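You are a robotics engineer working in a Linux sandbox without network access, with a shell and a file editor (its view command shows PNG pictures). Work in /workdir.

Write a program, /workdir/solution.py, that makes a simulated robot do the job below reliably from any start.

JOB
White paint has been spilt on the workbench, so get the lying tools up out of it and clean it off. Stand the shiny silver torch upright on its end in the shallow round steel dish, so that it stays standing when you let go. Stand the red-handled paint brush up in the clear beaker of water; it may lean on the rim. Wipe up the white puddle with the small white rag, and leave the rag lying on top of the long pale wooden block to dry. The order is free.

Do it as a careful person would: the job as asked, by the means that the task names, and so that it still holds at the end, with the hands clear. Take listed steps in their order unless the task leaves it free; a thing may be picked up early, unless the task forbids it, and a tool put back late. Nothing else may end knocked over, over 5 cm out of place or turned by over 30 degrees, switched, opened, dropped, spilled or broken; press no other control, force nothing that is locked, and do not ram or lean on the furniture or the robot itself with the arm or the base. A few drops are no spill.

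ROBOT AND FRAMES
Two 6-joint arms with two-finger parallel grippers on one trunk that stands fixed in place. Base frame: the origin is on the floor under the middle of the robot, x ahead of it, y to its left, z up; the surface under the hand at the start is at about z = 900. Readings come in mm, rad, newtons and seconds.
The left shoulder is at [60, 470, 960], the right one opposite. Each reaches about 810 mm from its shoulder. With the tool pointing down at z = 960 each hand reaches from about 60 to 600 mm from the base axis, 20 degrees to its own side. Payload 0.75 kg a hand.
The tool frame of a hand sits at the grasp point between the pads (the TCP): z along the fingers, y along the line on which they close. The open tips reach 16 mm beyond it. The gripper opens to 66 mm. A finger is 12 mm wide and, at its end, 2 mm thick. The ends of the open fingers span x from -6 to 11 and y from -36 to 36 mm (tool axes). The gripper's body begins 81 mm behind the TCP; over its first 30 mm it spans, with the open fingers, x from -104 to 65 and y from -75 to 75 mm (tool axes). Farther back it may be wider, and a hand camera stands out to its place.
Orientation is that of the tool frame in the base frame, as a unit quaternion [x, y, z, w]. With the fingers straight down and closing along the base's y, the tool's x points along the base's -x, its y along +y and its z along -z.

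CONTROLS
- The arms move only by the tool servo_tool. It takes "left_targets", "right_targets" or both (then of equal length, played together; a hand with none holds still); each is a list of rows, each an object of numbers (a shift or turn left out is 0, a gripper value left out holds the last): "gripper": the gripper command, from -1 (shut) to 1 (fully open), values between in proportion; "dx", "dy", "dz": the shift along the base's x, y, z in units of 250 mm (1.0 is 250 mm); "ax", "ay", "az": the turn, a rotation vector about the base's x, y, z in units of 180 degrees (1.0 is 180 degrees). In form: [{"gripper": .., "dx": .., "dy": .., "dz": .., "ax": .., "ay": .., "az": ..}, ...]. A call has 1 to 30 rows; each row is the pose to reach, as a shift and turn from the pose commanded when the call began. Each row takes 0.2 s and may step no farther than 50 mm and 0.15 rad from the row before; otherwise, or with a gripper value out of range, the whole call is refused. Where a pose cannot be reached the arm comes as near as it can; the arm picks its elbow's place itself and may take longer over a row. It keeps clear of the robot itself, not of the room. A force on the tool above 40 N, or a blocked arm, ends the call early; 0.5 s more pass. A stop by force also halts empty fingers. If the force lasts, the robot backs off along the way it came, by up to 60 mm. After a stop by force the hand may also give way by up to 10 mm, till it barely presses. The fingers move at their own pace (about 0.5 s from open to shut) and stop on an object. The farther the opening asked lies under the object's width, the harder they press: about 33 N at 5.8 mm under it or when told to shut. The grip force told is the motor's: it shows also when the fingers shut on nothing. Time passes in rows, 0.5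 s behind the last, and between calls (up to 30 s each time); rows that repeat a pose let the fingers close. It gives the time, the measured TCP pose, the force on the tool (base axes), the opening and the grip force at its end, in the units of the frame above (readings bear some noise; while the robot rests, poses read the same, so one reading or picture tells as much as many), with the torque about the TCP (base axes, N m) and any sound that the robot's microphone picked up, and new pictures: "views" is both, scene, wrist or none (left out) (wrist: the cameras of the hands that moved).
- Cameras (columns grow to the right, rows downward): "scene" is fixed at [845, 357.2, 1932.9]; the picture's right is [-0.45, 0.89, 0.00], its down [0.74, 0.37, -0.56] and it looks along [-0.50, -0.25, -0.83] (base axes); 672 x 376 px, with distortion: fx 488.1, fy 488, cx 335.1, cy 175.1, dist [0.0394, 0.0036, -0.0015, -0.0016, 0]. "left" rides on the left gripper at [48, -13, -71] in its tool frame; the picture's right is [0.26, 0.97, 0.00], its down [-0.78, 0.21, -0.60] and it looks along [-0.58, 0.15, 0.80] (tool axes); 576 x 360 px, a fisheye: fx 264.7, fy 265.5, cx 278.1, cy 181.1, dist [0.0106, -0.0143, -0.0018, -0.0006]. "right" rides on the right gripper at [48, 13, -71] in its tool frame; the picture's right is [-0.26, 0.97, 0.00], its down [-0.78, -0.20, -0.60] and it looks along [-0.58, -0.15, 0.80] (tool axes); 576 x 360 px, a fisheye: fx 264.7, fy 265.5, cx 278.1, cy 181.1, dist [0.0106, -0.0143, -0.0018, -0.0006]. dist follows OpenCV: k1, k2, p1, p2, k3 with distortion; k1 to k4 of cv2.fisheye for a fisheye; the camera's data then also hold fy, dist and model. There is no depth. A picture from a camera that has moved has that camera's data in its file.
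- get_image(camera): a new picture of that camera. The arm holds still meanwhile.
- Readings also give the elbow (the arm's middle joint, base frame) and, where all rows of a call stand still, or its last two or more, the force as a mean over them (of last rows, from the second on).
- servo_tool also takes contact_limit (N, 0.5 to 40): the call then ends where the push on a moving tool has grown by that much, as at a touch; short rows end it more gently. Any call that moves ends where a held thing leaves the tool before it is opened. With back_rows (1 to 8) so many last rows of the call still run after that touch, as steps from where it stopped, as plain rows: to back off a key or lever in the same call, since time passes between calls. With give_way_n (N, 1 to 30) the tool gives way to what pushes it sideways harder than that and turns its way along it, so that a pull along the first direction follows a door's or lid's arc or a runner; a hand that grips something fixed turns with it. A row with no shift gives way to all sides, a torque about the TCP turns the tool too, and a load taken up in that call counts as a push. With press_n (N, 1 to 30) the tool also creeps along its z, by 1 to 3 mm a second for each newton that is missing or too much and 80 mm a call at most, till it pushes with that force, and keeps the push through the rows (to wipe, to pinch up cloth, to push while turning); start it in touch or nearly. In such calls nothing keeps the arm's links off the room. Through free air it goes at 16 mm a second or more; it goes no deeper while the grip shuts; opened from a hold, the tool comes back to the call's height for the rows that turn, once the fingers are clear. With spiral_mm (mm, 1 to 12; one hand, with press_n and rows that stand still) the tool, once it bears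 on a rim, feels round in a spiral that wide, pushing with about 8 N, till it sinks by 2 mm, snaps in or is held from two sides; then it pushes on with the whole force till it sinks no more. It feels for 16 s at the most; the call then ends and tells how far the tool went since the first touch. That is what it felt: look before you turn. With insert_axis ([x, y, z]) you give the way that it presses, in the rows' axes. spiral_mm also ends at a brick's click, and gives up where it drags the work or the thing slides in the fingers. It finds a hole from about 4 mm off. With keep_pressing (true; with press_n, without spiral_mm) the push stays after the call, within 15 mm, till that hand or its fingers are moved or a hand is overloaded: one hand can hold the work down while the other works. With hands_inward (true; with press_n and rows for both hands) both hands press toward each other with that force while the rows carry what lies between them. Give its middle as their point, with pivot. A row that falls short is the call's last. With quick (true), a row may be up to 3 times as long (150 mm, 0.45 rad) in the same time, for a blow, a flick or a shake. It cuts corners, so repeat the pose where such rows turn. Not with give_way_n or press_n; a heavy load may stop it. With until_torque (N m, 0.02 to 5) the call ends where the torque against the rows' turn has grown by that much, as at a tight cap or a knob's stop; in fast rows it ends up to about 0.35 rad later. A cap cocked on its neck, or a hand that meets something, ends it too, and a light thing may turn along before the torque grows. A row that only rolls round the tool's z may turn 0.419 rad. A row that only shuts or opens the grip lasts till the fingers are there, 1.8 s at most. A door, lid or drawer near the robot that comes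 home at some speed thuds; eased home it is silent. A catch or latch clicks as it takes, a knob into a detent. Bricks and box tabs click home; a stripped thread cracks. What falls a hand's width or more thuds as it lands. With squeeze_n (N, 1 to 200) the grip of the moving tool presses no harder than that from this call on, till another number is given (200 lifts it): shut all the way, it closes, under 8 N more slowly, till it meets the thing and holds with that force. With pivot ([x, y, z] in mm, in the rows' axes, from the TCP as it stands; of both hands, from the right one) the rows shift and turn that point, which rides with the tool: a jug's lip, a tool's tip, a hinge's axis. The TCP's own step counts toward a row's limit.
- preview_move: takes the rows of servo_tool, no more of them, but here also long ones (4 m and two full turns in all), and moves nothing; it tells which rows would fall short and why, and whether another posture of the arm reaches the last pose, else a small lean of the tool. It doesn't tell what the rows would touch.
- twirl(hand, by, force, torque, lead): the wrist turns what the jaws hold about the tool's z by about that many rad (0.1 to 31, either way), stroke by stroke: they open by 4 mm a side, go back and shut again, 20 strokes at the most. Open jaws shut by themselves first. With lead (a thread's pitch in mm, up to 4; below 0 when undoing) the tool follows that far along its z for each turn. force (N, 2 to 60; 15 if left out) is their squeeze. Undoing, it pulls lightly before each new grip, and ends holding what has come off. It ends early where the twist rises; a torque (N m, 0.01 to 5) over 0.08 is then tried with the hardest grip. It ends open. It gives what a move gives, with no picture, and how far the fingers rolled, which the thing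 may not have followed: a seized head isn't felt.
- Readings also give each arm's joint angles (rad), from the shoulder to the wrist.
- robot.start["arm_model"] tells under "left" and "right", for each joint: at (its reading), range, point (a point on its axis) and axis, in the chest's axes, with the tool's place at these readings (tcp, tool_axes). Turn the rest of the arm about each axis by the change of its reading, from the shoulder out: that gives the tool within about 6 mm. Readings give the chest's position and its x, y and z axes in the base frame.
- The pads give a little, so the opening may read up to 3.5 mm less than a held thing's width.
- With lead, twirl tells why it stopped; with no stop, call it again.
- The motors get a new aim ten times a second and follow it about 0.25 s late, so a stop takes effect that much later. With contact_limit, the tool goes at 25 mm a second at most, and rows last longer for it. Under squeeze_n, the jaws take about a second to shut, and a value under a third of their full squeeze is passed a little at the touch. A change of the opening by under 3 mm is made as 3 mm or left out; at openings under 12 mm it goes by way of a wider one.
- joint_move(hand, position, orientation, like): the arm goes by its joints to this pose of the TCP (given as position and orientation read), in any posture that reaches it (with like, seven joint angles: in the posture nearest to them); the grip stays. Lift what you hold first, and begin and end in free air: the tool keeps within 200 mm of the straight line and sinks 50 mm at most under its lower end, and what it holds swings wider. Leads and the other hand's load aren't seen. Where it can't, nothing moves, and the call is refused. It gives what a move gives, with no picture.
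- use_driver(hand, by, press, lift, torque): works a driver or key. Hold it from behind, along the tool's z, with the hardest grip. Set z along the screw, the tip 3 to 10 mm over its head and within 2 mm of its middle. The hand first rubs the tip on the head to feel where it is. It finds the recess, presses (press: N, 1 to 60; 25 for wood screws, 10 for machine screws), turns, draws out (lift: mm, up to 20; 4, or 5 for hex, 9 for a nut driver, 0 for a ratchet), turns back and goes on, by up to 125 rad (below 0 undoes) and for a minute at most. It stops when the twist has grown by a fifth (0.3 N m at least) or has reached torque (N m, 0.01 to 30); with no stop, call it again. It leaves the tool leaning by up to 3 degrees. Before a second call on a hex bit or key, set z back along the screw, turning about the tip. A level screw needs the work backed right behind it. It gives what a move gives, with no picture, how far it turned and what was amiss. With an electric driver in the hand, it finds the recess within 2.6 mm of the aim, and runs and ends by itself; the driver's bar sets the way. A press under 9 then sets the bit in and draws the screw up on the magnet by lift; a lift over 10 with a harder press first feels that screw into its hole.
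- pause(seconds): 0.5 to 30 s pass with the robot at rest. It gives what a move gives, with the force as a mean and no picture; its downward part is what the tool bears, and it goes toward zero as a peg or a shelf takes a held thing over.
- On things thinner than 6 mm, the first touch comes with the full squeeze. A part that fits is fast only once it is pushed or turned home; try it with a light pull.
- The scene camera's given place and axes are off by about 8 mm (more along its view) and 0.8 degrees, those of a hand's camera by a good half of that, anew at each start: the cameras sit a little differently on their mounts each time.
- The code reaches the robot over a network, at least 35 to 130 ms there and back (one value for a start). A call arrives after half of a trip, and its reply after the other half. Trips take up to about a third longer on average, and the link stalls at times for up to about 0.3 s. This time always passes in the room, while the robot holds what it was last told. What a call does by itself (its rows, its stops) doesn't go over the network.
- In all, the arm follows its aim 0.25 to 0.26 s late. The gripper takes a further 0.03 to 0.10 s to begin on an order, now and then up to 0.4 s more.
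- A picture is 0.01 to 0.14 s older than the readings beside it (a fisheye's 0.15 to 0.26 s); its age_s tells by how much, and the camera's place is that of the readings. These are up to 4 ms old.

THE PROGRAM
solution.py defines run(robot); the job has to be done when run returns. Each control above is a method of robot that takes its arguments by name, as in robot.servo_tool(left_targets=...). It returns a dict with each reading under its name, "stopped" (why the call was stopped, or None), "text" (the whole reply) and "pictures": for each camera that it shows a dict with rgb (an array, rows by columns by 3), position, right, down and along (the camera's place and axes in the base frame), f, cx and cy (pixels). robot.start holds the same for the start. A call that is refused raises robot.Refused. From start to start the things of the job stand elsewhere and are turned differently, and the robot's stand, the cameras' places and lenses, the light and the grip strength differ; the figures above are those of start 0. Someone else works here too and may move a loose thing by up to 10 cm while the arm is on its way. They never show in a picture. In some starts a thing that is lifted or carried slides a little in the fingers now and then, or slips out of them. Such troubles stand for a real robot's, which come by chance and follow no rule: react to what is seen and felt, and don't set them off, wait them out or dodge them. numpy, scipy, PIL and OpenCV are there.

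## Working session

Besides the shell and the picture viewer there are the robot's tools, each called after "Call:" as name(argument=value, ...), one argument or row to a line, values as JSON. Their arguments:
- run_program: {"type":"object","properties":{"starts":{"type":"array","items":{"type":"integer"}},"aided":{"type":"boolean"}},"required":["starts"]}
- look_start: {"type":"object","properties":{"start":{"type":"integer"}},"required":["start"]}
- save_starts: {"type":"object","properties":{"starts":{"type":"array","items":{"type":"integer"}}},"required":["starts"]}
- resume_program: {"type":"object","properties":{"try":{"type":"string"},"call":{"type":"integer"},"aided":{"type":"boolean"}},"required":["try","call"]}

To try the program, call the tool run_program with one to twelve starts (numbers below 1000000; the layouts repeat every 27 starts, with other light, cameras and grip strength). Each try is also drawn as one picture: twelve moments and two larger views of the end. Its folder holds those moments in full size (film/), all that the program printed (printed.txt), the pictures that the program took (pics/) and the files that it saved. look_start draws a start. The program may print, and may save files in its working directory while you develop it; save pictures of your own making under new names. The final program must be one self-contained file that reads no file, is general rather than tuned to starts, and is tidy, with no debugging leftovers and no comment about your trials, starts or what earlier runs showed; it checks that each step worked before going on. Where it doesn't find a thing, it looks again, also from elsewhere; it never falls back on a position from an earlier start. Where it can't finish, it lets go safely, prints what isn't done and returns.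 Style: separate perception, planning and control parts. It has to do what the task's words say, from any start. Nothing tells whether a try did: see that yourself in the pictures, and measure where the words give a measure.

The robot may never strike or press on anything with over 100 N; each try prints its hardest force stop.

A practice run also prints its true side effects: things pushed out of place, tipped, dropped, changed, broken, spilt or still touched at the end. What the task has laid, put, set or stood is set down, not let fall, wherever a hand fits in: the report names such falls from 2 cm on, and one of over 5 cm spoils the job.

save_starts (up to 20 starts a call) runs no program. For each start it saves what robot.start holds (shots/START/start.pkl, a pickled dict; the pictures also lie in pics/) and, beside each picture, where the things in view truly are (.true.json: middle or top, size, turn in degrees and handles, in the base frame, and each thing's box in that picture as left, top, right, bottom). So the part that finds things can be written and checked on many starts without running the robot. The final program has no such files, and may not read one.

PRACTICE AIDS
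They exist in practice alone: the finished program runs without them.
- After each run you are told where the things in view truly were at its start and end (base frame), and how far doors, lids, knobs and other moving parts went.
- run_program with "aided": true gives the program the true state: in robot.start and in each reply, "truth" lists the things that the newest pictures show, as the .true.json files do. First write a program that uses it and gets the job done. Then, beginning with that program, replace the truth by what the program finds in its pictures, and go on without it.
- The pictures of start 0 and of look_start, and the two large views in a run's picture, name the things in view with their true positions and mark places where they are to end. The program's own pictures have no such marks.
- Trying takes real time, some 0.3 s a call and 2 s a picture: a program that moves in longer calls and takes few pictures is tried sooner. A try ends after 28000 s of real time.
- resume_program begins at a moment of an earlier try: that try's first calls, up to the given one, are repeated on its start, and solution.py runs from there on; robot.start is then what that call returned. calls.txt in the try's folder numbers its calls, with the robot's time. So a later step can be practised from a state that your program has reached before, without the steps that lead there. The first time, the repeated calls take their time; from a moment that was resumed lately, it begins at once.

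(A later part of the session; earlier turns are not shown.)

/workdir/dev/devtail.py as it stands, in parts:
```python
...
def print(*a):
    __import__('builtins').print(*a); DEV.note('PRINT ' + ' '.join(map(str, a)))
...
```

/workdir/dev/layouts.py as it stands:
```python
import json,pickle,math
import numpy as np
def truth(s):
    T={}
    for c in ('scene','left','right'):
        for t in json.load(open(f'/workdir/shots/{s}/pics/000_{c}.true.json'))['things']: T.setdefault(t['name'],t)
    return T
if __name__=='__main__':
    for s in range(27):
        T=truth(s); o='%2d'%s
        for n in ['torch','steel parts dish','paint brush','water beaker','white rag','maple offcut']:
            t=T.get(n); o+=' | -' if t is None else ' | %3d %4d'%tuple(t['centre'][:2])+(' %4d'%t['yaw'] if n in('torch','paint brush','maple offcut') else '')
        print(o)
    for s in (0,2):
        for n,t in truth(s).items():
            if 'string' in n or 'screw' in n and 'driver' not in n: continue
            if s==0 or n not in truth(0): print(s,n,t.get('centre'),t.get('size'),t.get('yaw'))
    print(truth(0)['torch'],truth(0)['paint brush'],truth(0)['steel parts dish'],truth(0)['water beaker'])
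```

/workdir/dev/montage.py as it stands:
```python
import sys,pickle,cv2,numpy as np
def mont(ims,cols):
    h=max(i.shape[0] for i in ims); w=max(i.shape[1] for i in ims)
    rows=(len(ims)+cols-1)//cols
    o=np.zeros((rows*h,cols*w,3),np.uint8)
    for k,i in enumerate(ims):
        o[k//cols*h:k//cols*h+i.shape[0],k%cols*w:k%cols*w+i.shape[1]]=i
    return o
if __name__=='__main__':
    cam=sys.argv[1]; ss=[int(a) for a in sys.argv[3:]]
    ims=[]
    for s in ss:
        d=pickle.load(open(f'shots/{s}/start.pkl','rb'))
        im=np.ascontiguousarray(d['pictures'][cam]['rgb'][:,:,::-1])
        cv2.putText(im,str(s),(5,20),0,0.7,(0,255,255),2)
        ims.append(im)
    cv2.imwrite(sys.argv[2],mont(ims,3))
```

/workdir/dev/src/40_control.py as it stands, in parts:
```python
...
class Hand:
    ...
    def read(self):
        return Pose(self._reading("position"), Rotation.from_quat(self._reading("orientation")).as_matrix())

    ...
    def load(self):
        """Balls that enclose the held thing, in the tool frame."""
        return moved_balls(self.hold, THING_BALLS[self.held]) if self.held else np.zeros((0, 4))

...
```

```bash
cd /workdir && head -60 runs/044_start43/notes.txt | cut -c1-190; cat /tmp/t47.py; cat dev/pics.py
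```

```text
2 t2 grip 66.0 z1190.5 l F[-6  5 -9] g65.9/0.1
3 t2 grip 66.0 z1142.2 r F[-1  1 -1] g65.9/0.1
21 t22 rest dish n48 l0 m0.60 at[636  47 900] y0 t90 d[  2   3 -21] ty-10.0 tt0
21 t22 rest torch n48 l0 m0.68 at[436 258 919] y129 t-3 d[ 2  1 -3] ty127.0 tt0
21 t22 rest beaker n48 l0 m0.50 at[ 538 -122  900] y0 t90 d[  2   2 -60] ty74.0 tt0
21 t22 rest brush n48 l0 m0.81 at[ 532 -322  908] y-74 t-0 d[6 7 0] ty-75.0 tt0
21 t22 rest block n48 l0 m0.83 at[488 449 910] y93 t-0 d[-2  3  0] ty93.0 tt0
21 t22 rest rag n48 l0 m0.67 at[596 193 903] y139 t-0 d[1 2 0] tyNone ttNone
21 t22 rest puddle n48 l0 m0.94 at[ 415 -101  900] y0 t90
21 t22 plan torch left cost9.2 along0 tilt0.30
21 t22 plan torch left cost9.2 along0 tilt0.30
25 t42 rest torch n3 l0 m0.67 at[436 257 919] y127 t-3 d[ 2  0 -3] ty127.0 tt0
29 t46 close torch True at[436 257 919] y127 t-3 d[ 2  0 -3] ty127.0 tt0
33 t51 grip 0 z902.9 l F[10 -7 14] g26.2/32.7
37 t55 held torch m0.30 ch[-1.   1.3 -1.5][-0.3 -0.6 -0.2] at[437 256 991] y114 t-4 d[ 1  1 -1] ty114.0 tt4
42 t64 reg left [-1  5 -1][ 0.7 -0.1  0.7] n44
44 t64 PRINT Setback: the torch is no longer in the fingers.
45 t66 grip 66.0 z1045.2 l F[ 1 -1 -5] g65.9/0.0
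47 t69 grip 66.0 z1127.9 r F[-2 -1 -1] g65.9/0.1
65 t95 rest dish n3 l0 m0.21 at[672  65 900] y0 t90 d[-41  26 -21] ty-31.0 tt0
65 t95 rest dish n48 l0 m0.45 at[713  44 900] y0 t90 d[  0   5 -21] ty-31.0 tt0
65 t95 stand torch m0.06 at[665  17 996] y0 t90 d[ 47 -52  14] ty-32.0 tt93
65 t95 rest torch n25 l0 m0.35 at[825  94 919] y-80 t-3 d[207  25 -63] ty-32.0 tt93
65 t95 rest torch n25 l28 m0.32 at[802  86 947] y-74 t10 d[184  17 -35] ty-32.0 tt93
65 t95 rest torch n25 l29 m0.33 at[800  98 948] y-103 t-15 d[182  29 -34] ty-32.0 tt93
65 t95 rest torch n25 l19 m0.35 at[815  73 938] y-71 t13 d[197   4 -44] ty-32.0 tt93
65 t95 rest torch n25 l22 m0.36 at[803  94 941] y-100 t-19 d[185  25 -41] ty-32.0 tt93
65 t95 rest torch n48 l0 m0.53 at[242 236 919] y-84 t-3 d[-376  167  -63] ty-32.0 tt93
65 t95 rest beaker n3 l0 m0.47 at[ 537 -122  900] y0 t90 d[  1   2 -60] ty74.0 tt0
65 t95 rest brush n48 l0 m0.77 at[ 530 -322  908] y-74 t-0 d[4 7 0] ty-75.0 tt0
65 t95 rest block n3 l0 m0.83 at[488 449 910] y93 t-0 d[-2  3  0] ty93.0 tt0
65 t95 rest rag n48 l0 m0.66 at[596 194 903] y139 t-0 d[1 3 0] tyNone ttNone
65 t95 plan torch left cost12.5 along0 tilt0.30
65 t95 plan torch left cost12.5 along0 tilt0.30
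69 t120 rest torch n3 l0 m0.09 at[255 268 919] y-81 t-3 d[-363  199  -63] ty-32.0 tt93
73 t124 rest torch n3 l0 m0.05 at[264 208 919] y-94 t-3 d[-354  139  -63] ty-32.0 tt93
73 t124 rest torch n27 l0 m0.06 at[206 341 919] y89 t-3 d[-412  272  -63] ty-32.0 tt93
73 t124 PRINT Setback: the torch is no longer in sight.
74 t126 grip 66.0 z1122.3 l F[-5  8 -8] g65.9/0.1
75 t126 grip 66.0 z1136.3 r F[5 3 4] g65.9/0.0
93 t149 rest dish n3 l0 m0.40 at[712  42 900] y0 t90 d[ -1   3 -21] ty-31.0 tt0
93 t149 stand torch m0.08 at[663  56 996] y0 t90 d[ 45 -13  14] ty-32.0 tt93
93 t149 rest torch n25 l0 m0.37 at[854  96 919] y-94 t-3 d[236  27 -63] ty-32.0 tt93
93 t149 rest torch n25 l28 m0.33 at[788 104 947] y65 t10 d[170  35 -35] ty-32.0 tt93
93 t149 rest torch n25 l29 m0.36 at[845 100 948] y-89 t-15 d[227  31 -34] ty-32.0 tt93
93 t149 rest torch n25 l19 m0.33 at[807  92 938] y76 t13 d[189  23 -44] ty-32.0 tt93
93 t149 rest torch n25 l22 m0.33 at[815  78 941] y117 t-19 d[197   9 -41] ty-32.0 tt93
93 t149 rest torch n48 l0 m0.50 at[676 428 919] y-97 t-3 d[ 58 359 -63] ty-32.0 tt93
93 t149 rest torch n48 l0 m0.39 at[272 283 919] y85 t-3 d[-346  214  -63] ty-32.0 tt93
93 t149 rest beaker n3 l0 m0.49 at[ 538 -121  900] y0 t90 d[  2   3 -60] ty74.0 tt0
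93 t149 rest brush n48 l0 m0.79 at[ 531 -322  908] y-74 t-0 d[5 7 0] ty-75.0 tt0
93 t149 rest block n3 l0 m0.83 at[488 449 910] y93 t-0 d[-2  3  0] ty93.0 tt0
93 t149 rest rag n48 l0 m0.65 at[597 193 903] y138 t-0 d[2 2 0] tyNone ttNone
93 t149 plan rag left cost6.2 along-0 tilt0.80
97 t171 rest rag n3 l0 m0.69 at[598 191 903] y140 t-0 d[3 0 0] tyNone ttNone
100 t174 close rag True at[598 191 903] y140 t-0 d[3 0 0] tyNone ttNone
102 t177 touch True l err[ 0.1 -0.4 -0.1][-0.3 -0.1  0.1] F[2 0 8] g65.9/0.0
103 t179 grip 12.0 z899.8 l F[-6  4  6] g11.2/2.5
104 t180 grip 0 z899.8 l F[-5  3  6] g11.2/2.3
110 t187 paint 4480 at[414 -99] l F[ 4 -4 -6] g8.0/4.1
exec(open('/workdir/dev/lib.py').read())
log=pickle.load(open('/workdir/runs/'+sys.argv[1]+'/log.pkl','rb'))
for i in range(int(sys.argv[2]),int(sys.argv[3])):
    n,k,r,ex=log[i]
    if 'left_position' in r: print(i,n,len(k.get('left_targets',[])),r['clock'],r['left_position'],np.round(r['left_joint angles'],2).tolist(),'g',r['left_finger_gap'],r['left_gripper_force'],'F',r['left_wrist_force'],r.get('stopped'),r.get('sound'))
    for t in r.get('truth') or []:
        if t['name'] in ('torch','steel parts dish'): print('     ',t['name'],t['centre'],t.get('yaw'),t.get('tilt'))
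print(log[37][2]['text'][:1500])
exec(open('/workdir/dev/lib.py').read())
# pics.py cols scale RUN:i,j,k RUN:...   (notes call numbers; nearest get_image at or after)
cols=int(sys.argv[1]); k=float(sys.argv[2]); ims=[]
for a in sys.argv[3:]:
    run,idx=a.split(':'); S=shots('/workdir/runs/'+run)
    for i in idx.split(','):
        s=[s for s in S if s.i>=int(i)][0]; im=cv2.resize(bgr(s.pic['rgb']),None,fx=k,fy=k,interpolation=cv2.INTER_AREA if k<1 else cv2.INTER_CUBIC)
        cv2.putText(im,'%s %d %s t%d'%(run,s.i,s.cam,s.t),(4,14),0,.45,(0,255,255)); ims.append(im)
save(ims,cols)
```

```bash
cd /workdir && cat dev/src/10_geometry.py
```

```text
"""Clears a paint spill: torch into the dish, brush into the beaker, puddle wiped, rag on the block.

The parts, in order: geometry, perception, planning, control, and the job that ties them together.
Lengths are in mm and angles in rad. Poses are in the base frame unless a name says otherwise.
"""
import collections
import copy
import itertools
import math
from dataclasses import dataclass, replace
from functools import partial

import cv2
import numpy as np
from scipy.spatial.transform import Rotation

# ======================================================================================
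# Geometry
# ======================================================================================

BENCH = 900.0
UP = np.array([0.0, 0.0, 1.0])
SIDES = ("left", "right")


def rot_x(angle):
    c, s = math.cos(angle), math.sin(angle)
    return np.array([[1, 0, 0], [0, c, -s], [0, s, c]])


def rot_y(angle):
    c, s = math.cos(angle), math.sin(angle)
    return np.array([[c, 0, s], [0, 1, 0], [-s, 0, c]])


def rot_z(angle):
    c, s = math.cos(angle), math.sin(angle)
    return np.array([[c, -s, 0], [s, c, 0], [0, 0, 1]])


def turn_matrix(vector):
    return cv2.Rodrigues(np.asarray(vector, float))[0]


def turn_vector(matrix):
    return Rotation.from_matrix(matrix).as_rotvec()


def heading(yaw):
    return np.array([math.cos(yaw), math.sin(yaw), 0.0])


def bearing(vector):
    return math.atan2(vector[1], vector[0])


def length(vectors):
    return np.linalg.norm(vectors, axis=-1)


def pointing(yaw, tilt):
    """Tool axes with the fingers down, swung forward by `tilt` toward `yaw`."""
    return rot_z(yaw) @ rot_y(math.pi - tilt)


class Pose:
    """A place `p` and the axes `R` (as columns) of a frame."""

    def __init__(self, p, R=None):
        self.p = np.array(p, float)
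        self.R = np.eye(3) if R is None else np.array(R, float)

    def __matmul__(self, other):
        return Pose(self.p + self.R @ other.p, self.R @ other.R)

    def inverse(self):
        return Pose(-self.p @ self.R, self.R.T)

    def apply(self, points):
        return np.asarray(points, float) @ self.R.T + self.p

    def shifted(self, shift):
        return Pose(self.p + shift, self.R)

    def distance_to(self, other):
        return length(other.p - self.p)

    def angle_to(self, other):
        return math.acos(np.clip((np.trace(self.R.T @ other.R) - 1) / 2, -1, 1))

    def toward(self, other, share):
        return self.offset_by(share * self.offset_to(other))

    def offset_to(self, other):
        """The shift and the turn (as a rotation vector) that lead to the other pose."""
        return np.concatenate([other.p - self.p, turn_vector(other.R @ self.R.T)])

    def offset_by(self, offset):
        return Pose(self.p + offset[:3], turn_matrix(offset[3:]) @ self.R)

    @property
    def yaw(self):
        return bearing(self.R[:, 0])


# --- The arms. Joints: waist, shoulder, elbow, forearm roll, wrist pitch, wrist roll. ---

SHOULDERS = {"left": np.array([60.0, 470.0, 960.0]), "right": np.array([60.0, -470.0, 960.0])}
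JOINT_SIGNS = {"left": np.array([-1, 1, 1, -1, 1, -1]), "right": np.ones(6)}
JOINT_LOW = np.array([-3.054, -1.815, 0.035, -3.054, -1.833, -3.054])
JOINT_HIGH = np.array([3.054, 1.222, 3.107, 3.054, 2.199, 3.054])
UPPER_ARM, FOREARM, HAND_LENGTH, ELBOW_OFFSET = 305.9, 300.0, 199.8, 0.196
FULL_GAP = 66.0


def arm_shape(side, q):
    """The elbow's place, the wrist's place and the tool's pose at the joint angles q."""
    waist = rot_z(q[0])
    elbow = SHOULDERS[side] + waist @ rot_y(q[1] + ELBOW_OFFSET)[:, 2] * UPPER_ARM
    forearm = waist @ rot_y(q[1] + q[2])
    wrist = elbow + forearm[:, 2] * FOREARM
    axes = forearm @ rot_z(q[3]) @ rot_y(q[4]) @ rot_z(q[5])
    return elbow, wrist, Pose(wrist + axes[:, 2] * HAND_LENGTH, axes)


def joints_for(side, tool):
    """The joint angles for a tool pose (elbow up, wrist unflipped), or None if it lies too far off."""
    reach = tool.p - tool.R[:, 2] * HAND_LENGTH - SHOULDERS[side]
    cos_bend = (reach @ reach - UPPER_ARM ** 2 - FOREARM ** 2) / (2 * UPPER_ARM * FOREARM)
    if abs(cos_bend) >= 1:
        return None
    bend = math.acos(cos_bend)
    lean = (math.atan2(length(reach[:2]), reach[2])
            - math.atan2(FOREARM * math.sin(bend), UPPER_ARM + FOREARM * cos_bend))
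    waist = bearing(reach)
    wrist = (rot_z(waist) @ rot_y(lean + bend)).T @ tool.R
    return np.array([waist, lean - ELBOW_OFFSET, bend + ELBOW_OFFSET, bearing(wrist[:, 2]),
                     math.acos(np.clip(wrist[2, 2], -1, 1)), math.atan2(wrist[2, 1], -wrist[2, 0])])


def ball_row(start, end, count):
    """Balls (x, y, z, radius) spread evenly between two balls."""
    return np.linspace(start, end, count)


def moved_balls(pose, balls):
    return np.column_stack([pose.apply(balls[:, :3]), balls[:, 3]])


FINGER_BALLS = np.vstack([ball_row((2, s * 35, 10, 6), (0, s * 50, -62, 22), 5) for s in (-1, 1)])
# Two convex pieces that enclose a finger, as sections (z, span in x, span in y outward from its pad).
FINGER_SECTIONS = (((19, (-8, 14), (-4, 7)), (-48, (-24, 29), (-1, 27)), (-75, (-30, 29), (2, 30))),
                   ((-36, (-10, 28), (2, 38)), (-75, (-40, 30), (2, 52))))
CAMERA_MOUNT_BALLS = np.array([(-82, -15, -103, 22), (-82, 15, -103, 22), (-86, 0, -125, 28)], float)
PALM_BALLS = np.vstack([
    [(x, y, -101, 20) for x in (-45, 0, 35) for y in (-55, 0, 55)],
    [(48, -13, -78, 20), (48, 13, -78, 20), (0, 0, -140, 48)],
    CAMERA_MOUNT_BALLS])


def arm_balls(side, q, fingers=True):
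    """Balls that enclose an arm from the middle of its upper arm on."""
    elbow, wrist, tool = arm_shape(side, q)
    links = [ball_row((*(SHOULDERS[side] + elbow) / 2, 40), (*elbow, 60), 3),
             ball_row((*elbow, 55), (*wrist, 42), 7), moved_balls(tool, PALM_BALLS)]
    return np.vstack(links + [moved_balls(tool, FINGER_BALLS)] * fingers)


class Calibration:
    """How an arm truly lies against its joint readings, learned from where its camera is found to be.

    The unknowns: six joint offsets, the sag of shoulder, elbow and wrist under their load,
    the arm's place on the bench map, and the camera's seat on the hand.
    """

    SPREAD = np.array([0.025, 0.02, 0.025, 0.05, 0.05, 0.04, 0.008, 0.008, 0.008,
                       4, 4, 3, 3, 3, 3, 0.008, 0.008, 0.008])
    NOISE = np.array([1.5, 1.5, 1.5, 0.006, 0.006, 0.006])

    def __init__(self, side):
        self.side = side
        self.unknowns = np.zeros(len(self.SPREAD))
        self.covariance = np.diag(self.SPREAD ** 2)

    @staticmethod
    def _offsets(q, unknowns):
        upper, fore = math.sin(q[1] + ELBOW_OFFSET), math.sin(q[1] + q[2])
        hand = fore * math.cos(q[4]) + math.cos(q[1] + q[2]) * math.sin(q[4]) * math.cos(q[3])
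        loads = np.array([1.7 * upper + fore + 0.2 * hand, fore + 0.2 * hand, hand * math.cos(q[3])])
        offsets = unknowns[:6].copy()
        offsets[[1, 2, 4]] += unknowns[6:9] * loads
        return offsets

    def _tool(self, q, unknowns):
        return arm_shape(self.side, q + self._offsets(q, unknowns))[2].shifted(unknowns[9:12])

    def _carrier(self, q, unknowns):
        return self._tool(q, unknowns) @ Pose(unknowns[12:15], turn_matrix(unknowns[15:]))

    def tool(self, q):
        """The true pose of the tool."""
        return self._tool(q, self.unknowns)

    def carrier(self, q):
        """The pose that the tool would have if its camera sat just where it is said to."""
        return self._carrier(q, self.unknowns)

    def balls(self, q, fingers=True):
        return arm_balls(self.side, q + self._offsets(q, self.unknowns), fingers) + (*self.unknowns[9:12], 0)

    def joints(self, tool):
        """The joint readings at which the tool truly has this pose, or None if it is out of reach."""
        q = joints_for(self.side, tool.shifted(-self.unknowns[9:12]))
        if q is None:
            return None
        q = q - self._offsets(q, self.unknowns)
        return q if (q > JOINT_LOW).all() and (q < JOINT_HIGH).all() else None

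    def learn(self, q, carrier):
        expected = self.carrier(q)
        slope = np.column_stack([expected.offset_to(self._carrier(q, self.unknowns + step)) * 1e5
                                 for step in 1e-5 * np.eye(len(self.SPREAD))])
        spread = self.covariance @ slope.T
        gain = spread @ np.linalg.inv(slope @ spread + np.diag(self.NOISE ** 2))
        self.unknowns = self.unknowns + gain @ expected.offset_to(carrier)
        self.covariance = self.covariance - gain @ spread.T


# --- The things. A long thing's x runs from its middle to the end it is to stand on. ---

TORCH_LENGTH, TORCH_HEAD = 167.0, 21.0
BRUSH_LENGTH, BRUSH_WIDTH, BRUSH_THICKNESS = 220.0, 51.0, 17.0
DISH_RADIUS, DISH_HEIGHT, DISH_FLOOR = 75.0, 41.5, 12.5
BEAKER_RADIUS, BEAKER_HEIGHT, BEAKER_FLOOR, BEAKER_WATER = 47.0, 120.0, 4.0, 68.0
BLOCK_LENGTH, BLOCK_WIDTH, BLOCK_HEIGHT = 160.0, 60.0, 20.0
RAG_LENGTH, RAG_WIDTH = 96.0, 45.0

THING_BALLS = {
    "torch": ball_row((-66, 0, 0, 19), (64, 0, 0, 25), 6),
    "brush": np.vstack([ball_row((-98, 0, 0, 12), (10, 0, 0, 14), 6),
                        *(ball_row((30, y, 0, 13), (99, y, 0, 13), 4) for y in (-14, 14))]),
    "block": np.vstack([ball_row((-62, y, 0, 20), (62, y, 0, 20), 6) for y in (-13, 13)]),
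    "rag": ball_row((-30, 0, 0, 20), (30, 0, 0, 20), 3),
}
FOOT_DOWN = rot_y(math.pi / 2)


def posture(height, axes=None):
    """How a thing rests: the height of its middle (of a vessel: of its foot) and its axes at yaw 0."""
    return Pose((BENCH + height) * UP, axes)


RESTING = {"torch": posture(19, rot_y(-0.05)), "brush": posture(8.5), "block": posture(BLOCK_HEIGHT / 2),
           "rag": posture(3), **dict.fromkeys(("dish", "beaker", "puddle"), posture(0, FOOT_DOWN))}
RAG_ON_BLOCK = posture(BLOCK_HEIGHT + 3)
# The torch propped on the rim of the dish: from inside or from outside, with either end up.
TORCH_PROPPED = [posture(height, rot_y(dip)) for height, dip in ((47, 0.18), (48, -0.27), (38, 0.22), (41, -0.33))]
GOALS = {"torch": "dish", "brush": "beaker", "rag": "block"}
VESSELS = {"dish": (DISH_RADIUS, DISH_HEIGHT), "beaker": (BEAKER_RADIUS, BEAKER_HEIGHT)}
```

```bash
cd /workdir && python /tmp/t47.py 044_start43 33 47 2>&1 | cut -c1-260; python dev/pics.py 3 0.9 044_start43:37,42,43,44
```

```text
33 servo_tool 3 52.2 [430.8, 260.1, 926.2] [0.59, 0.51, 0.0, 1.33, -0.15, 1.62, 2.57] g 26.2 32.5 F [1.3, -1.3, -10.8] None None
      torch [432.0, 257.0, 931.0] 114.0 5
      steel parts dish [634.0, 44.0, 921.0] -10.0 0
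34 servo_tool 5 53.8 [435.2, 258.8, 985.9] [0.59, 0.48, 0.0, 1.17, -0.17, 1.8, 2.54] g 26.2 33.6 F [2.3, -0.8, -10.9] None None
      torch [436.0, 256.0, 991.0] 114.0 4
      steel parts dish [634.0, 44.0, 921.0] -10.0 0
35 pause 0 54.8 [435.5, 258.4, 987.9] [0.59, 0.48, 0.0, 1.17, -0.17, 1.8, 2.54] g 26.2 32.5 F [0.5, 0.0, -10.3] None None
      torch [436.0, 255.0, 992.0] 114.0 4
      steel parts dish [634.0, 44.0, 921.0] -10.0 0
      torch [436.0, 255.0, 992.0] 114.0 4
      steel parts dish [634.0, 44.0, 921.0] -10.0 0
37 servo_tool 23 60.6 [636.4, 47.8, 1045.9] [0.52, 0.71, 0.0, 1.02, 1.25, 0.46, 1.86] g 19.8 32.8 F [-19.6, 8.1, 5.8] None None
      torch [609.0, 63.0, 984.0] -76.0 99
      steel parts dish [705.0, 35.0, 921.0] -23.0 0
38 servo_tool 2 61.5 [639.3, 54.9, 1045.8] [0.5, 0.71, 0.0, 1.01, 1.23, 0.49, 1.79] g 19.5 33.1 F [-18.1, 6.3, -1.4] None None
      torch [616.0, 75.0, 984.0] -53.0 99
      steel parts dish [712.0, 39.0, 921.0] -30.0 0
39 servo_tool 1 62.5 [640.4, 56.1, 1051.9] [0.49, 0.71, 0.0, 0.99, 1.21, 0.5, 1.81] g 19.5 32.6 F [-6.0, 3.6, -7.4] None None
      torch [618.0, 76.0, 990.0] -53.0 99
      steel parts dish [713.0, 39.0, 922.0] -31.0 1
40 pause 0 63.6 [640.5, 56.1, 1052.3] [0.49, 0.71, 0.0, 0.99, 1.21, 0.5, 1.82] g 19.5 32.5 F [-3.7, 2.0, -6.7] None None
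      torch [618.0, 76.0, 990.0] -53.0 99
      steel parts dish [713.0, 39.0, 922.0] -31.0 1
      torch [618.0, 76.0, 990.0] -53.0 99
      steel parts dish [713.0, 39.0, 922.0] -31.0 1
      torch [618.0, 76.0, 990.0] -53.0 99
      steel parts dish [713.0, 39.0, 922.0] -31.0 1
      torch [618.0, 76.0, 990.0] -53.0 99
      steel parts dish [713.0, 39.0, 922.0] -31.0 1
44 servo_tool 2 65.7 [641.6, 56.0, 1055.0] [0.49, 0.71, 0.0, 0.99, 1.22, 0.5, 1.8] g 65.9 0.0 F [1.3, -1.2, -5.4] None None
      torch [618.0, 69.0, 982.0] -32.0 93
      steel parts dish [713.0, 39.0, 921.0] -31.0 0
45 servo_tool 7 67.7 [606.3, 112.1, 1080.9] [0.43, 0.47, 0.0, 1.32, 1.38, 0.53, 1.61] g 65.9 0.0 F [19.8, -9.9, -0.8] None None
      torch [618.0, 69.0, 982.0] -32.0 93
      steel parts dish [713.0, 39.0, 921.0] -31.0 0
46 servo_tool 0 68.6 [605.8, 112.6, 1081.2] [0.43, 0.47, 0.0, 1.32, 1.38, 0.53, 1.61] g 65.9 0.1 F [19.6, -10.5, -1.9] None None
      torch [618.0, 69.0, 982.0] -32.0 93
      steel parts dish [713.0, 39.0, 921.0] -31.0 0
clock: 60.6
left_position: [636.4, 47.8, 1045.9]
left_orientation: [0.721, -0.347, 0.522, 0.297]
left_wrist_force: [-19.6, 8.1, 5.8]
left_torque: [0.07, 0.73, -0.26]
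left_finger_gap: 19.8
left_gripper_force: 32.8
left_joint angles: [0.515, 0.709, 0.0, 1.019, 1.248, 0.456, 1.861]
left_elbow: [268.9, 352.0, 1149.0]
right_position: [405.9, -148.9, 1146.3]
right_orientation: [-0.367, 0.883, 0.087, 0.279]
right_wrist_force: [-1.8, -2.7, 0.5]
right_torque: [-0.07, 0.07, -0.02]
right_finger_gap: 65.9
right_gripper_force: 0.0
right_joint angles: [0.766, 0.019, 0.0, 1.374, -0.044, 1.157, -0.019]
right_elbow: [107.1, -424.9, 1259.0]
left joints allow a turn about the tool's z of: [4.887, -1.222]
chest position: [-0.4, -0.0, 960.0]
chest axes: [[1.0, 0.0, 0.0002], [0.0, 1.0, 0.0], [-0.0002, 0.0, 1.0]]
```

View /workdir/view/m0.png

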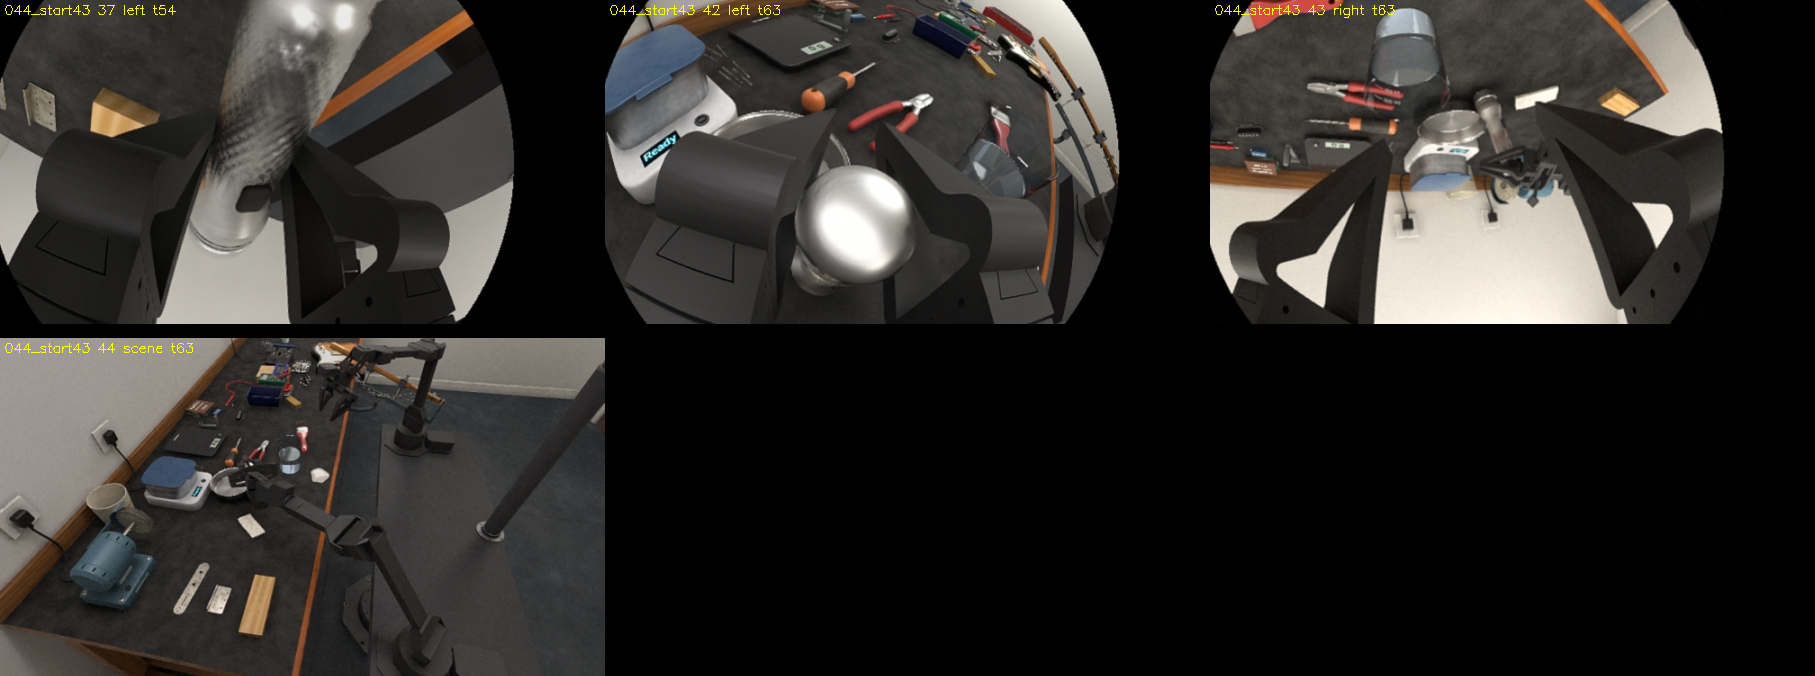

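```bash
cd /workdir && ls runs/040_start44; for d in runs/03[4-9]_* runs/040_* runs/044_*; do echo "$(basename $d): $(grep -E 'STOP|SOUND|PRINT' $d/notes.txt | cut -c1-90 | sed 's/PRINT Setback: //' | head -7 | tr '\n' '|')"; done | cut -c1-420
```

```text
calls.txt
film
film.png
log.pkl
notes.txt
pics
printed.txt
solution.py
034_start1: 
034_start10: 50 t67 the dish is out of reach.|
034_start6: 124 t168 the brush does not sit well in the fingers.|125 t170 the right arm cannot follow the line.|144 t199 the beaker was not found.|145 t205 the right arm cannot follow the line.|161 t225 the brush was not found.|162 t231 the right arm cannot follow the line.|178 t249 the beaker was not found.|
034_start7: 143 t214 STOP stopped in row 5 (right hand): the held thing left the tool; the commanded p|143 t214 the thing slipped out of the fingers.|188 t297 the brush does not sit well in the fingers.|189 t299 the right arm cannot follow the line.|208 t330 the brush was not found.|209 t336 the right arm cannot follow the line.|225 t354 the brush was not found.|
034_start8: 
034_start9: 115 t162 the block is no longer in sight.|
035_start11: 
035_start12: 
035_start13: 206 t288 the torch was not found.|224 t317 the torch was not found.|242 t342 the torch was not found.|260 t370 the torch was not found.|278 t400 PRINT Not done: the torch does not stand in the dish.|
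035_start14: 82 t111 STOP stopped in row 2 (left hand): the held thing left the tool; the commanded pos|
035_start15: 
035_start8: 
036_start1: 
036_start10: 
036_start13: 33 t49 STOP stopped in row 6 (left hand): the held thing left the tool; the commanded pose|33 t49 the thing slipped out of the fingers.|
036_start16: 68 t91 the torch does not touch the floor of the dish.|
036_start6: 60 t79 the torch does not touch the floor of the dish.|103 t145 the torch does not sit well in the fingers.|
036_start7: 
037_start17: 104 t155 STOP stopped in row 5 (right hand): the held thing left the tool; the commanded p|104 t155 the thing slipped out of the fingers.|
037_start18: 112 t161 STOP stopped in row 5 (right hand): the held thing left the tool; the commanded p|112 t161 the thing slipped out of the fingers.|
037_start19: 48 t65 the torch does not sit well in the fingers.|
037_start20: 
038_start21: 63 t85 the torch did not stay in its place.|91 t130 the torch has moved.|115 t172 the torch was not found.|137 t209 the torch was not found.|163 t249 the torch has moved.|183 t275 PRINT Not done: the torch does not stand in the dish.|
038_start22: 76 t104 the left arm cannot follow the line.|102 t155 the torch was not found.|124 t193 the torch was not found.|146 t228 the torch was not found.|168 t266 the torch was not found.|186 t288 PRINT Not done: the torch does not stand in the dish.|
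038_start23: 64 t89 the left arm cannot follow the line.|90 t137 the torch was not found.|112 t173 the torch was not found.|134 t209 the torch was not found.|156 t245 the torch was not found.|174 t266 PRINT Not done: the torch does not stand in the dish.|
038_start24: 46 t67 the torch does not sit well in the fingers.|122 t178 the torch did not stay in its place.|150 t222 the torch is no longer in sight.|178 t268 the torch has moved.|206 t316 the torch has moved.|226 t344 PRINT Not done: the torch does not stand in the dish.|
039_start21: 42 t58 the torch does not sit well in the fingers.|47 t64 STOP stopped in row 7 (left hand): the force on the tool passed its limit at 48 N (|81 t126 STOP stopped in row 6 (left hand): the held thing left the tool; the commanded pos|81 t126 the thing slipped out of the fingers.|149 t232 the torch did not stay in its place.|
039_start24: 39 t61 STOP stopped in row 8 (left hand): the held thing left the tool; the commanded pose|39 t61 the thing slipped out of the fingers.|69 t123 the torch has moved.|177 t299 the torch did not stay in its place.|219 t369 the torch has moved.|274 t449 the torch does not sit well in the fingers.|300 t486 PRINT Not done: the torch does not stand in the dish.|
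039_start25: 73 t100 the torch did not stay in its place.|115 t170 STOP stopped in row 3 (left hand): the force on the tool passed its limit at 40 N|116 t171 STOP stopped in row 3 (left hand): the force on the tool passed its limit at 40 N|
039_start26: 76 t101 the torch did not stay in its place.|128 t183 the torch has moved.|
040_start44: 73 t104 STOP stopped in row 2 (left hand): the held thing left the tool; the commanded pos|317 t754 the brush does not sit well in the fingers.|
040_start45: 
040_start46: 
040_start47: 254 t624 the beaker is out of reach.|
040_start48: 36 t51 STOP stopped in row 5 (left hand): the held thing left the tool; the commanded pose|36 t51 the thing slipped out of the fingers.|
040_start49: 324 t942 STOP stopped in row 6 (right hand): the held thing left the tool; the commanded p|324 t942 the thing slipped out of the fingers.|
044_start43: 44 t64 the torch is no longer in the fingers.|73 t124 the torch is no longer in sight.|337 t726 the torch was not found.|355 t745 the torch was not found.|381 t802 the torch is no longer in sight.|401 t827 the torch was not found.|419 t856 the dish was not found.|
044_start45: 439 t1047 PRINT The rag took no more paint: 18% of the puddle's area is left.|
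044_start50: 305 t650 PRINT The rag took no more paint: 15% of the puddle's area is left.|
044_start51: 351 t760 PRINT The rag took no more paint: 10% of the puddle's area is left.|
044_start52: 416 t1070 PRINT The rag took no more paint: 10% of the puddle's area is left.|
044_start53: 79 t123 STOP stopped in row 2 (left hand): the held thing left the tool; the commanded pos|347 t758 PRINT The rag took no more paint: 7% of the puddle's area is left.|grep: runs/034_start8/notes.txt: No such file or directory
```

```bash
cd /workdir && for d in runs/040_* runs/044_*; do echo "$(basename $d): $(grep -E ' paint ' $d/notes.txt | awk '{print $4}' | tr '\n' ' ')"; done; cat dev/paintend.py; cat dev/tplan3.py 2>/dev/null || cat tplan3.py; cat > /tmp/t48.py <<'E'
exec(open('/workdir/dev/lib.py').read())
import glob
for d in sorted(glob.glob('/workdir/runs/04[04]_*')):
    log=pickle.load(open(d+'/log.pkl','rb')); held={}
    rows=[]
    cur=None
    for n,k,r,ex in log:
        if 'holds' in ex: cur={s:h[0] for s,h in ex['holds'].items()}
        if n=='servo_tool' and any('gripper' in row for t in ('left_targets','right_targets') for row in k.get(t,[])): cur={}
        if cur and 'left_finger_gap' in r:
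            for s,h in cur.items(): rows.append((h,r[s+'_finger_gap'],r[s+'_gripper_force']))
    o=os.path.basename(d)
    for h in ('torch','rag','brush'):
        a=np.array([x[1:] for x in rows if x[0]==h])
        if len(a): o+=' | %s g%.1f-%.1f f%.1f-%.1f'%(h,a[:,0].min(),a[:,0].max(),a[:,1].min(),a[:,1].max())
    print(o)
E
python /tmp/t48.py
```

```text
040_start44: 4270 2842 2524 1312 916 929 882 837 796 792 785 554 601 583 551 
040_start45: 4268 4275 3278 2812 1847 1577 1312 1217 1152 1125 1087 1053 979 979 916 853 826 819 812 808 
040_start46: 4298 4072 1793 1154 608 446 468 349 360 315 331 430 441 
040_start47: 4239 2468 1336 799 554 522 524 502 475 461 529 472 
040_start48: 4444 3226 1714 1400 1044 889 765 585 513 547 529 526 
040_start49: 4208 2956 1778 1618 1350 1287 1145 1060 864 839 801 704 662 688 630 641 569 644 594 585 
044_start43: 4480 4727 3616 2822 2124 1755 1192 1282 938 884 968 986 1040 
044_start45: 4286 3476 2860 2644 2187 2142 1879 1721 1638 1325 1159 1120 1055 1026 988 940 909 814 765 774 756 754 
044_start50: 4448 3771 2907 1933 1233 1015 756 700 668 644 695 648 
044_start51: 4347 4329 4282 3323 2030 1708 1192 1046 720 502 410 405 396 434 
044_start52: 4336 3823 2668 1667 1154 945 734 657 648 619 565 583 558 502 547 475 468 414 466 439 425 
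044_start53: 3724 3974 2696 1685 1048 646 461 353 380 335 243 266 268 245 
exec(open('/workdir/dev/lib.py').read())
# paintend.py NNN : first, some middle and last paint look of each run, seen by the watching hand
ims=[]; N=8
for run in [r for a in sys.argv[1:] for r in sorted(glob.glob('/workdir/runs/%s*'%a),key=lambda r:int(r.split('start')[1]))]:
    S=shots(run); ks=[k for k,s in enumerate(S) if 'paint ' in s.notes]
    if not ks: continue
    pick=(ks[:6]+[ks[len(ks)*2//3],ks[-1]])
    for k in (pick+[ks[-1]]*N)[:N]:
        s=S[k]; o=S[k-1]; c=np.array(s.ex['things']['puddle'][0]); v=mkview(o); g=Grid.around(c,90,1.0)
        im=bgr(v.sample([v.colour*50*(0.5+0.5*v.free[...,None])],g.at_height(BENCH))[0]); cv2.putText(im,run.split('start')[1]+': '+' '.join(s.notes[s.notes.index('paint'):].split()[1:2])+' t%d'%s.t,(2,12),0,.42,(0,255,255)); ims.append(im)
save(ims,N)
exec(open('/workdir/dev/lib.py').read())
from layouts import truth
def things(s):
    T={NAMES[n]:t for n,t in truth(s).items() if n in NAMES}; out={}
    for n,t in T.items():
        R=RESTING[n].R; out[n]=Pose(on_bench(t['centre'][:2],RESTING[n].p[2]-BENCH),rot_z(math.radians(t.get('yaw') or 139))@R)
    r=out['rag'].p; out['puddle']=Pose(on_bench((r[0]-187,r[1]-291)),FOOT_DOWN); return out
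PARK={s:joints_for(s,PARKED[s]) for s in SIDES}
def planner(T,side,without): return Planner(Calibration(side),PARK[side],Obstacles(T,arm_balls([s for s in SIDES if s!=side][0],PARK[[s for s in SIDES if s!=side][0]]),(without,)))
def plan(T,name):
    seq=partial(wiping_options,T['puddle']) if name=='rag' else partial(standing_options,name,T[GOALS[name]])
    c,g,q,side=min([(*plan_grasp(planner(T,s,name),name,T[name],seq),s) for s in SIDES],key=cost_of)
    if name=='rag' and g is not None: c+=min(laying_options(T['block'],planner(T,side,name),g.hold),key=cost_of)[0]
    return c,g,q,side
def moved(T,mv,rng,turn=0):
    for _ in range(200):
        U=dict(T); U[mv]=Pose(T[mv].p+heading(rng.uniform(0,6.3))*rng.uniform(40,100),rot_z(rng.uniform(-turn,turn))@T[mv].R)
        if U[mv].p[0]<T['rag'].p[0]-240+VESSELS.get(mv,(25,))[0]: continue
        bl=moved_balls(U[mv],THING_BALLS[mv]) if mv in THING_BALLS else np.array([[*U[mv].p[:2],915,VESSELS[mv][0]]])
        if Obstacles(U,np.array([[0,0,0,1.]]),[mv]).clearance(bl,bench=False)>0: return U
if __name__=='__main__':
    name=sys.argv[1]; rng=np.random.default_rng(0); t=time.time()
    print(name,' '.join('%d:%s%.0f'%(s,r[3][0],r[0]) for s in range(27) for r in [plan(things(s),name)]),'%.0fs'%(time.time()-t))
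    for mv in (name,GOALS[name]):
        cs=[]; bad=[]
        for k in range(81):
            U=moved(things(k%27),mv,rng,.4); c=plan(U,name)[0]; cs.append(c)
            if c>25: bad.append('%d:%s%d>%s c%.0f'%(k%27,U[name].p[:2].astype(int),math.degrees(U[name].yaw),U[GOALS[name]].p[:2].astype(int),c))
        cs=np.array(cs); print('  moved',mv,'inf',np.isinf(cs).sum(),'>10',(cs>10).sum(),'of',len(cs),'; '.join(bad))Traceback (most recent call last):
  File "/tmp/t48.py", line 12, in <module>
    o=os.path.basename(d)
      ^^
NameError: name 'os' is not defined. Did you mean: 's'? Or did you forget to import 'os'?
```

```bash
cd /workdir && sed -i 's/^import glob/import glob,os/' /tmp/t48.py && python /tmp/t48.py; cat dev/edit.py; cd dev && (python tplan3.py torch & python tplan3.py brush & wait) 2>&1 | cut -c1-700
```

```text
040_start44 | torch g25.5-26.4 f20.7-21.8 | rag g6.6-6.8 f8.6-10.5 | brush g25.3-28.6 f18.1-21.4
040_start45 | torch g26.4-26.4 f31.2-32.7 | rag g5.5-5.7 f3.4-5.2 | brush g27.5-27.5 f29.6-30.8
040_start46 | torch g26.7-26.7 f31.3-32.5 | rag g7.9-7.9 f3.6-5.1 | brush g28.4-28.4 f31.7-32.6
040_start47 | torch g26.2-26.2 f29.6-30.5 | rag g9.2-9.2 f0.9-2.4 | brush g22.1-23.1 f29.4-30.5
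040_start48 | torch g0.0-25.8 f19.7-23.9 | rag g6.4-9.3 f1.0-12.3 | brush g27.5-27.8 f24.6-25.4
040_start49 | torch g26.8-26.8 f32.2-33.5 | rag g8.1-8.6 f2.5-4.6 | brush g28.1-28.6 f30.8-33.1
044_start43 | torch g19.5-19.8 f32.5-33.1 | rag g8.0-8.0 f3.3-5.0 | brush g27.2-28.2 f32.9-33.8
044_start45 | torch g26.4-26.4 f31.4-32.3 | rag g7.3-7.5 f3.3-4.8 | brush g26.8-27.9 f31.2-32.4
044_start50 | torch g27.3-27.3 f32.8-33.5 | rag g7.7-8.0 f3.0-4.5 | brush g25.3-27.1 f30.0-32.3
044_start51 | torch g26.4-26.4 f32.1-32.9 | rag g7.7-8.4 f2.5-4.7 | brush g27.5-27.7 f32.5-33.6
044_start52 | torch g27.5-27.5 f23.6-24.5 | rag g9.2-9.4 f0.9-2.6 | brush g27.3-27.3 f23.4-24.8
044_start53 | torch g26.9-26.9 f21.1-21.9 | rag g8.8-9.3 f1.4-3.5 | brush g28.3-28.4 f22.1-23.5
def edit(p,*pairs):
    p='/workdir/dev/src/'+[f for f in __import__('os').listdir('/workdir/dev/src') if f.startswith(p)][0]; s=open(p).read()
    for a,b in pairs:
        assert s.count(a)==1,(p,a,s.count(a)); s=s.replace(a,b)
    open(p,'w').write(s)
brush 0:r1 1:r1 2:r1 3:r1 4:r2 5:r2 6:r1 7:r1 8:r5 9:r1 10:r2 11:r2 12:r3 13:r6 14:r1 15:r1 16:r2 17:r2 18:r2 19:r1 20:r9 21:r2 22:r1 23:r1 24:r1 25:r1 26:r3 5s
  moved brush inf 1 >10 5 of 81 8:[ 435 -176]-162>[495 -81] cinf
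  moved beaker inf 3 >10 4 of 81 0:[ 343 -238]171>[ 431 -186] cinf; 20:[ 471 -291]-159>[ 490 -196] cinf; 0:[ 343 -238]171>[ 427 -172] cinf
torch 0:l1 1:l26 2:l1 3:l2 4:l1 5:l1 6:l1 7:l1 8:l11 9:l2 10:l2 11:l13 12:l12 13:l1 14:l2 15:l1 16:l9 17:l1 18:l1 19:l3 20:l4 21:l1 22:l1 23:l4 24:l5 25:l1 26:l8 12s
  moved torch inf 5 >10 14 of 81 1:[477  97]85>[609  85] cinf; 12:[425 162]110>[540  80] c26; 16:[499 183]147>[634  44] cinf; 1:[422  63]98>[609  85] c28; 10:[408 109]-152>[490  30] cinf; 11:[494 157]129>[670  91] cinf; 16:[496 287]138>[634  44] c27; 11:[476 149]132>[670  91] cinf
  moved dish inf 1 >10 15 of 81 1:[395 132]108>[661 127] c26; 1:[395 132]108>[687 120] c27; 11:[402 181]118>[762  75] cinf; 1:[395 132]108>[575 126] c26
```

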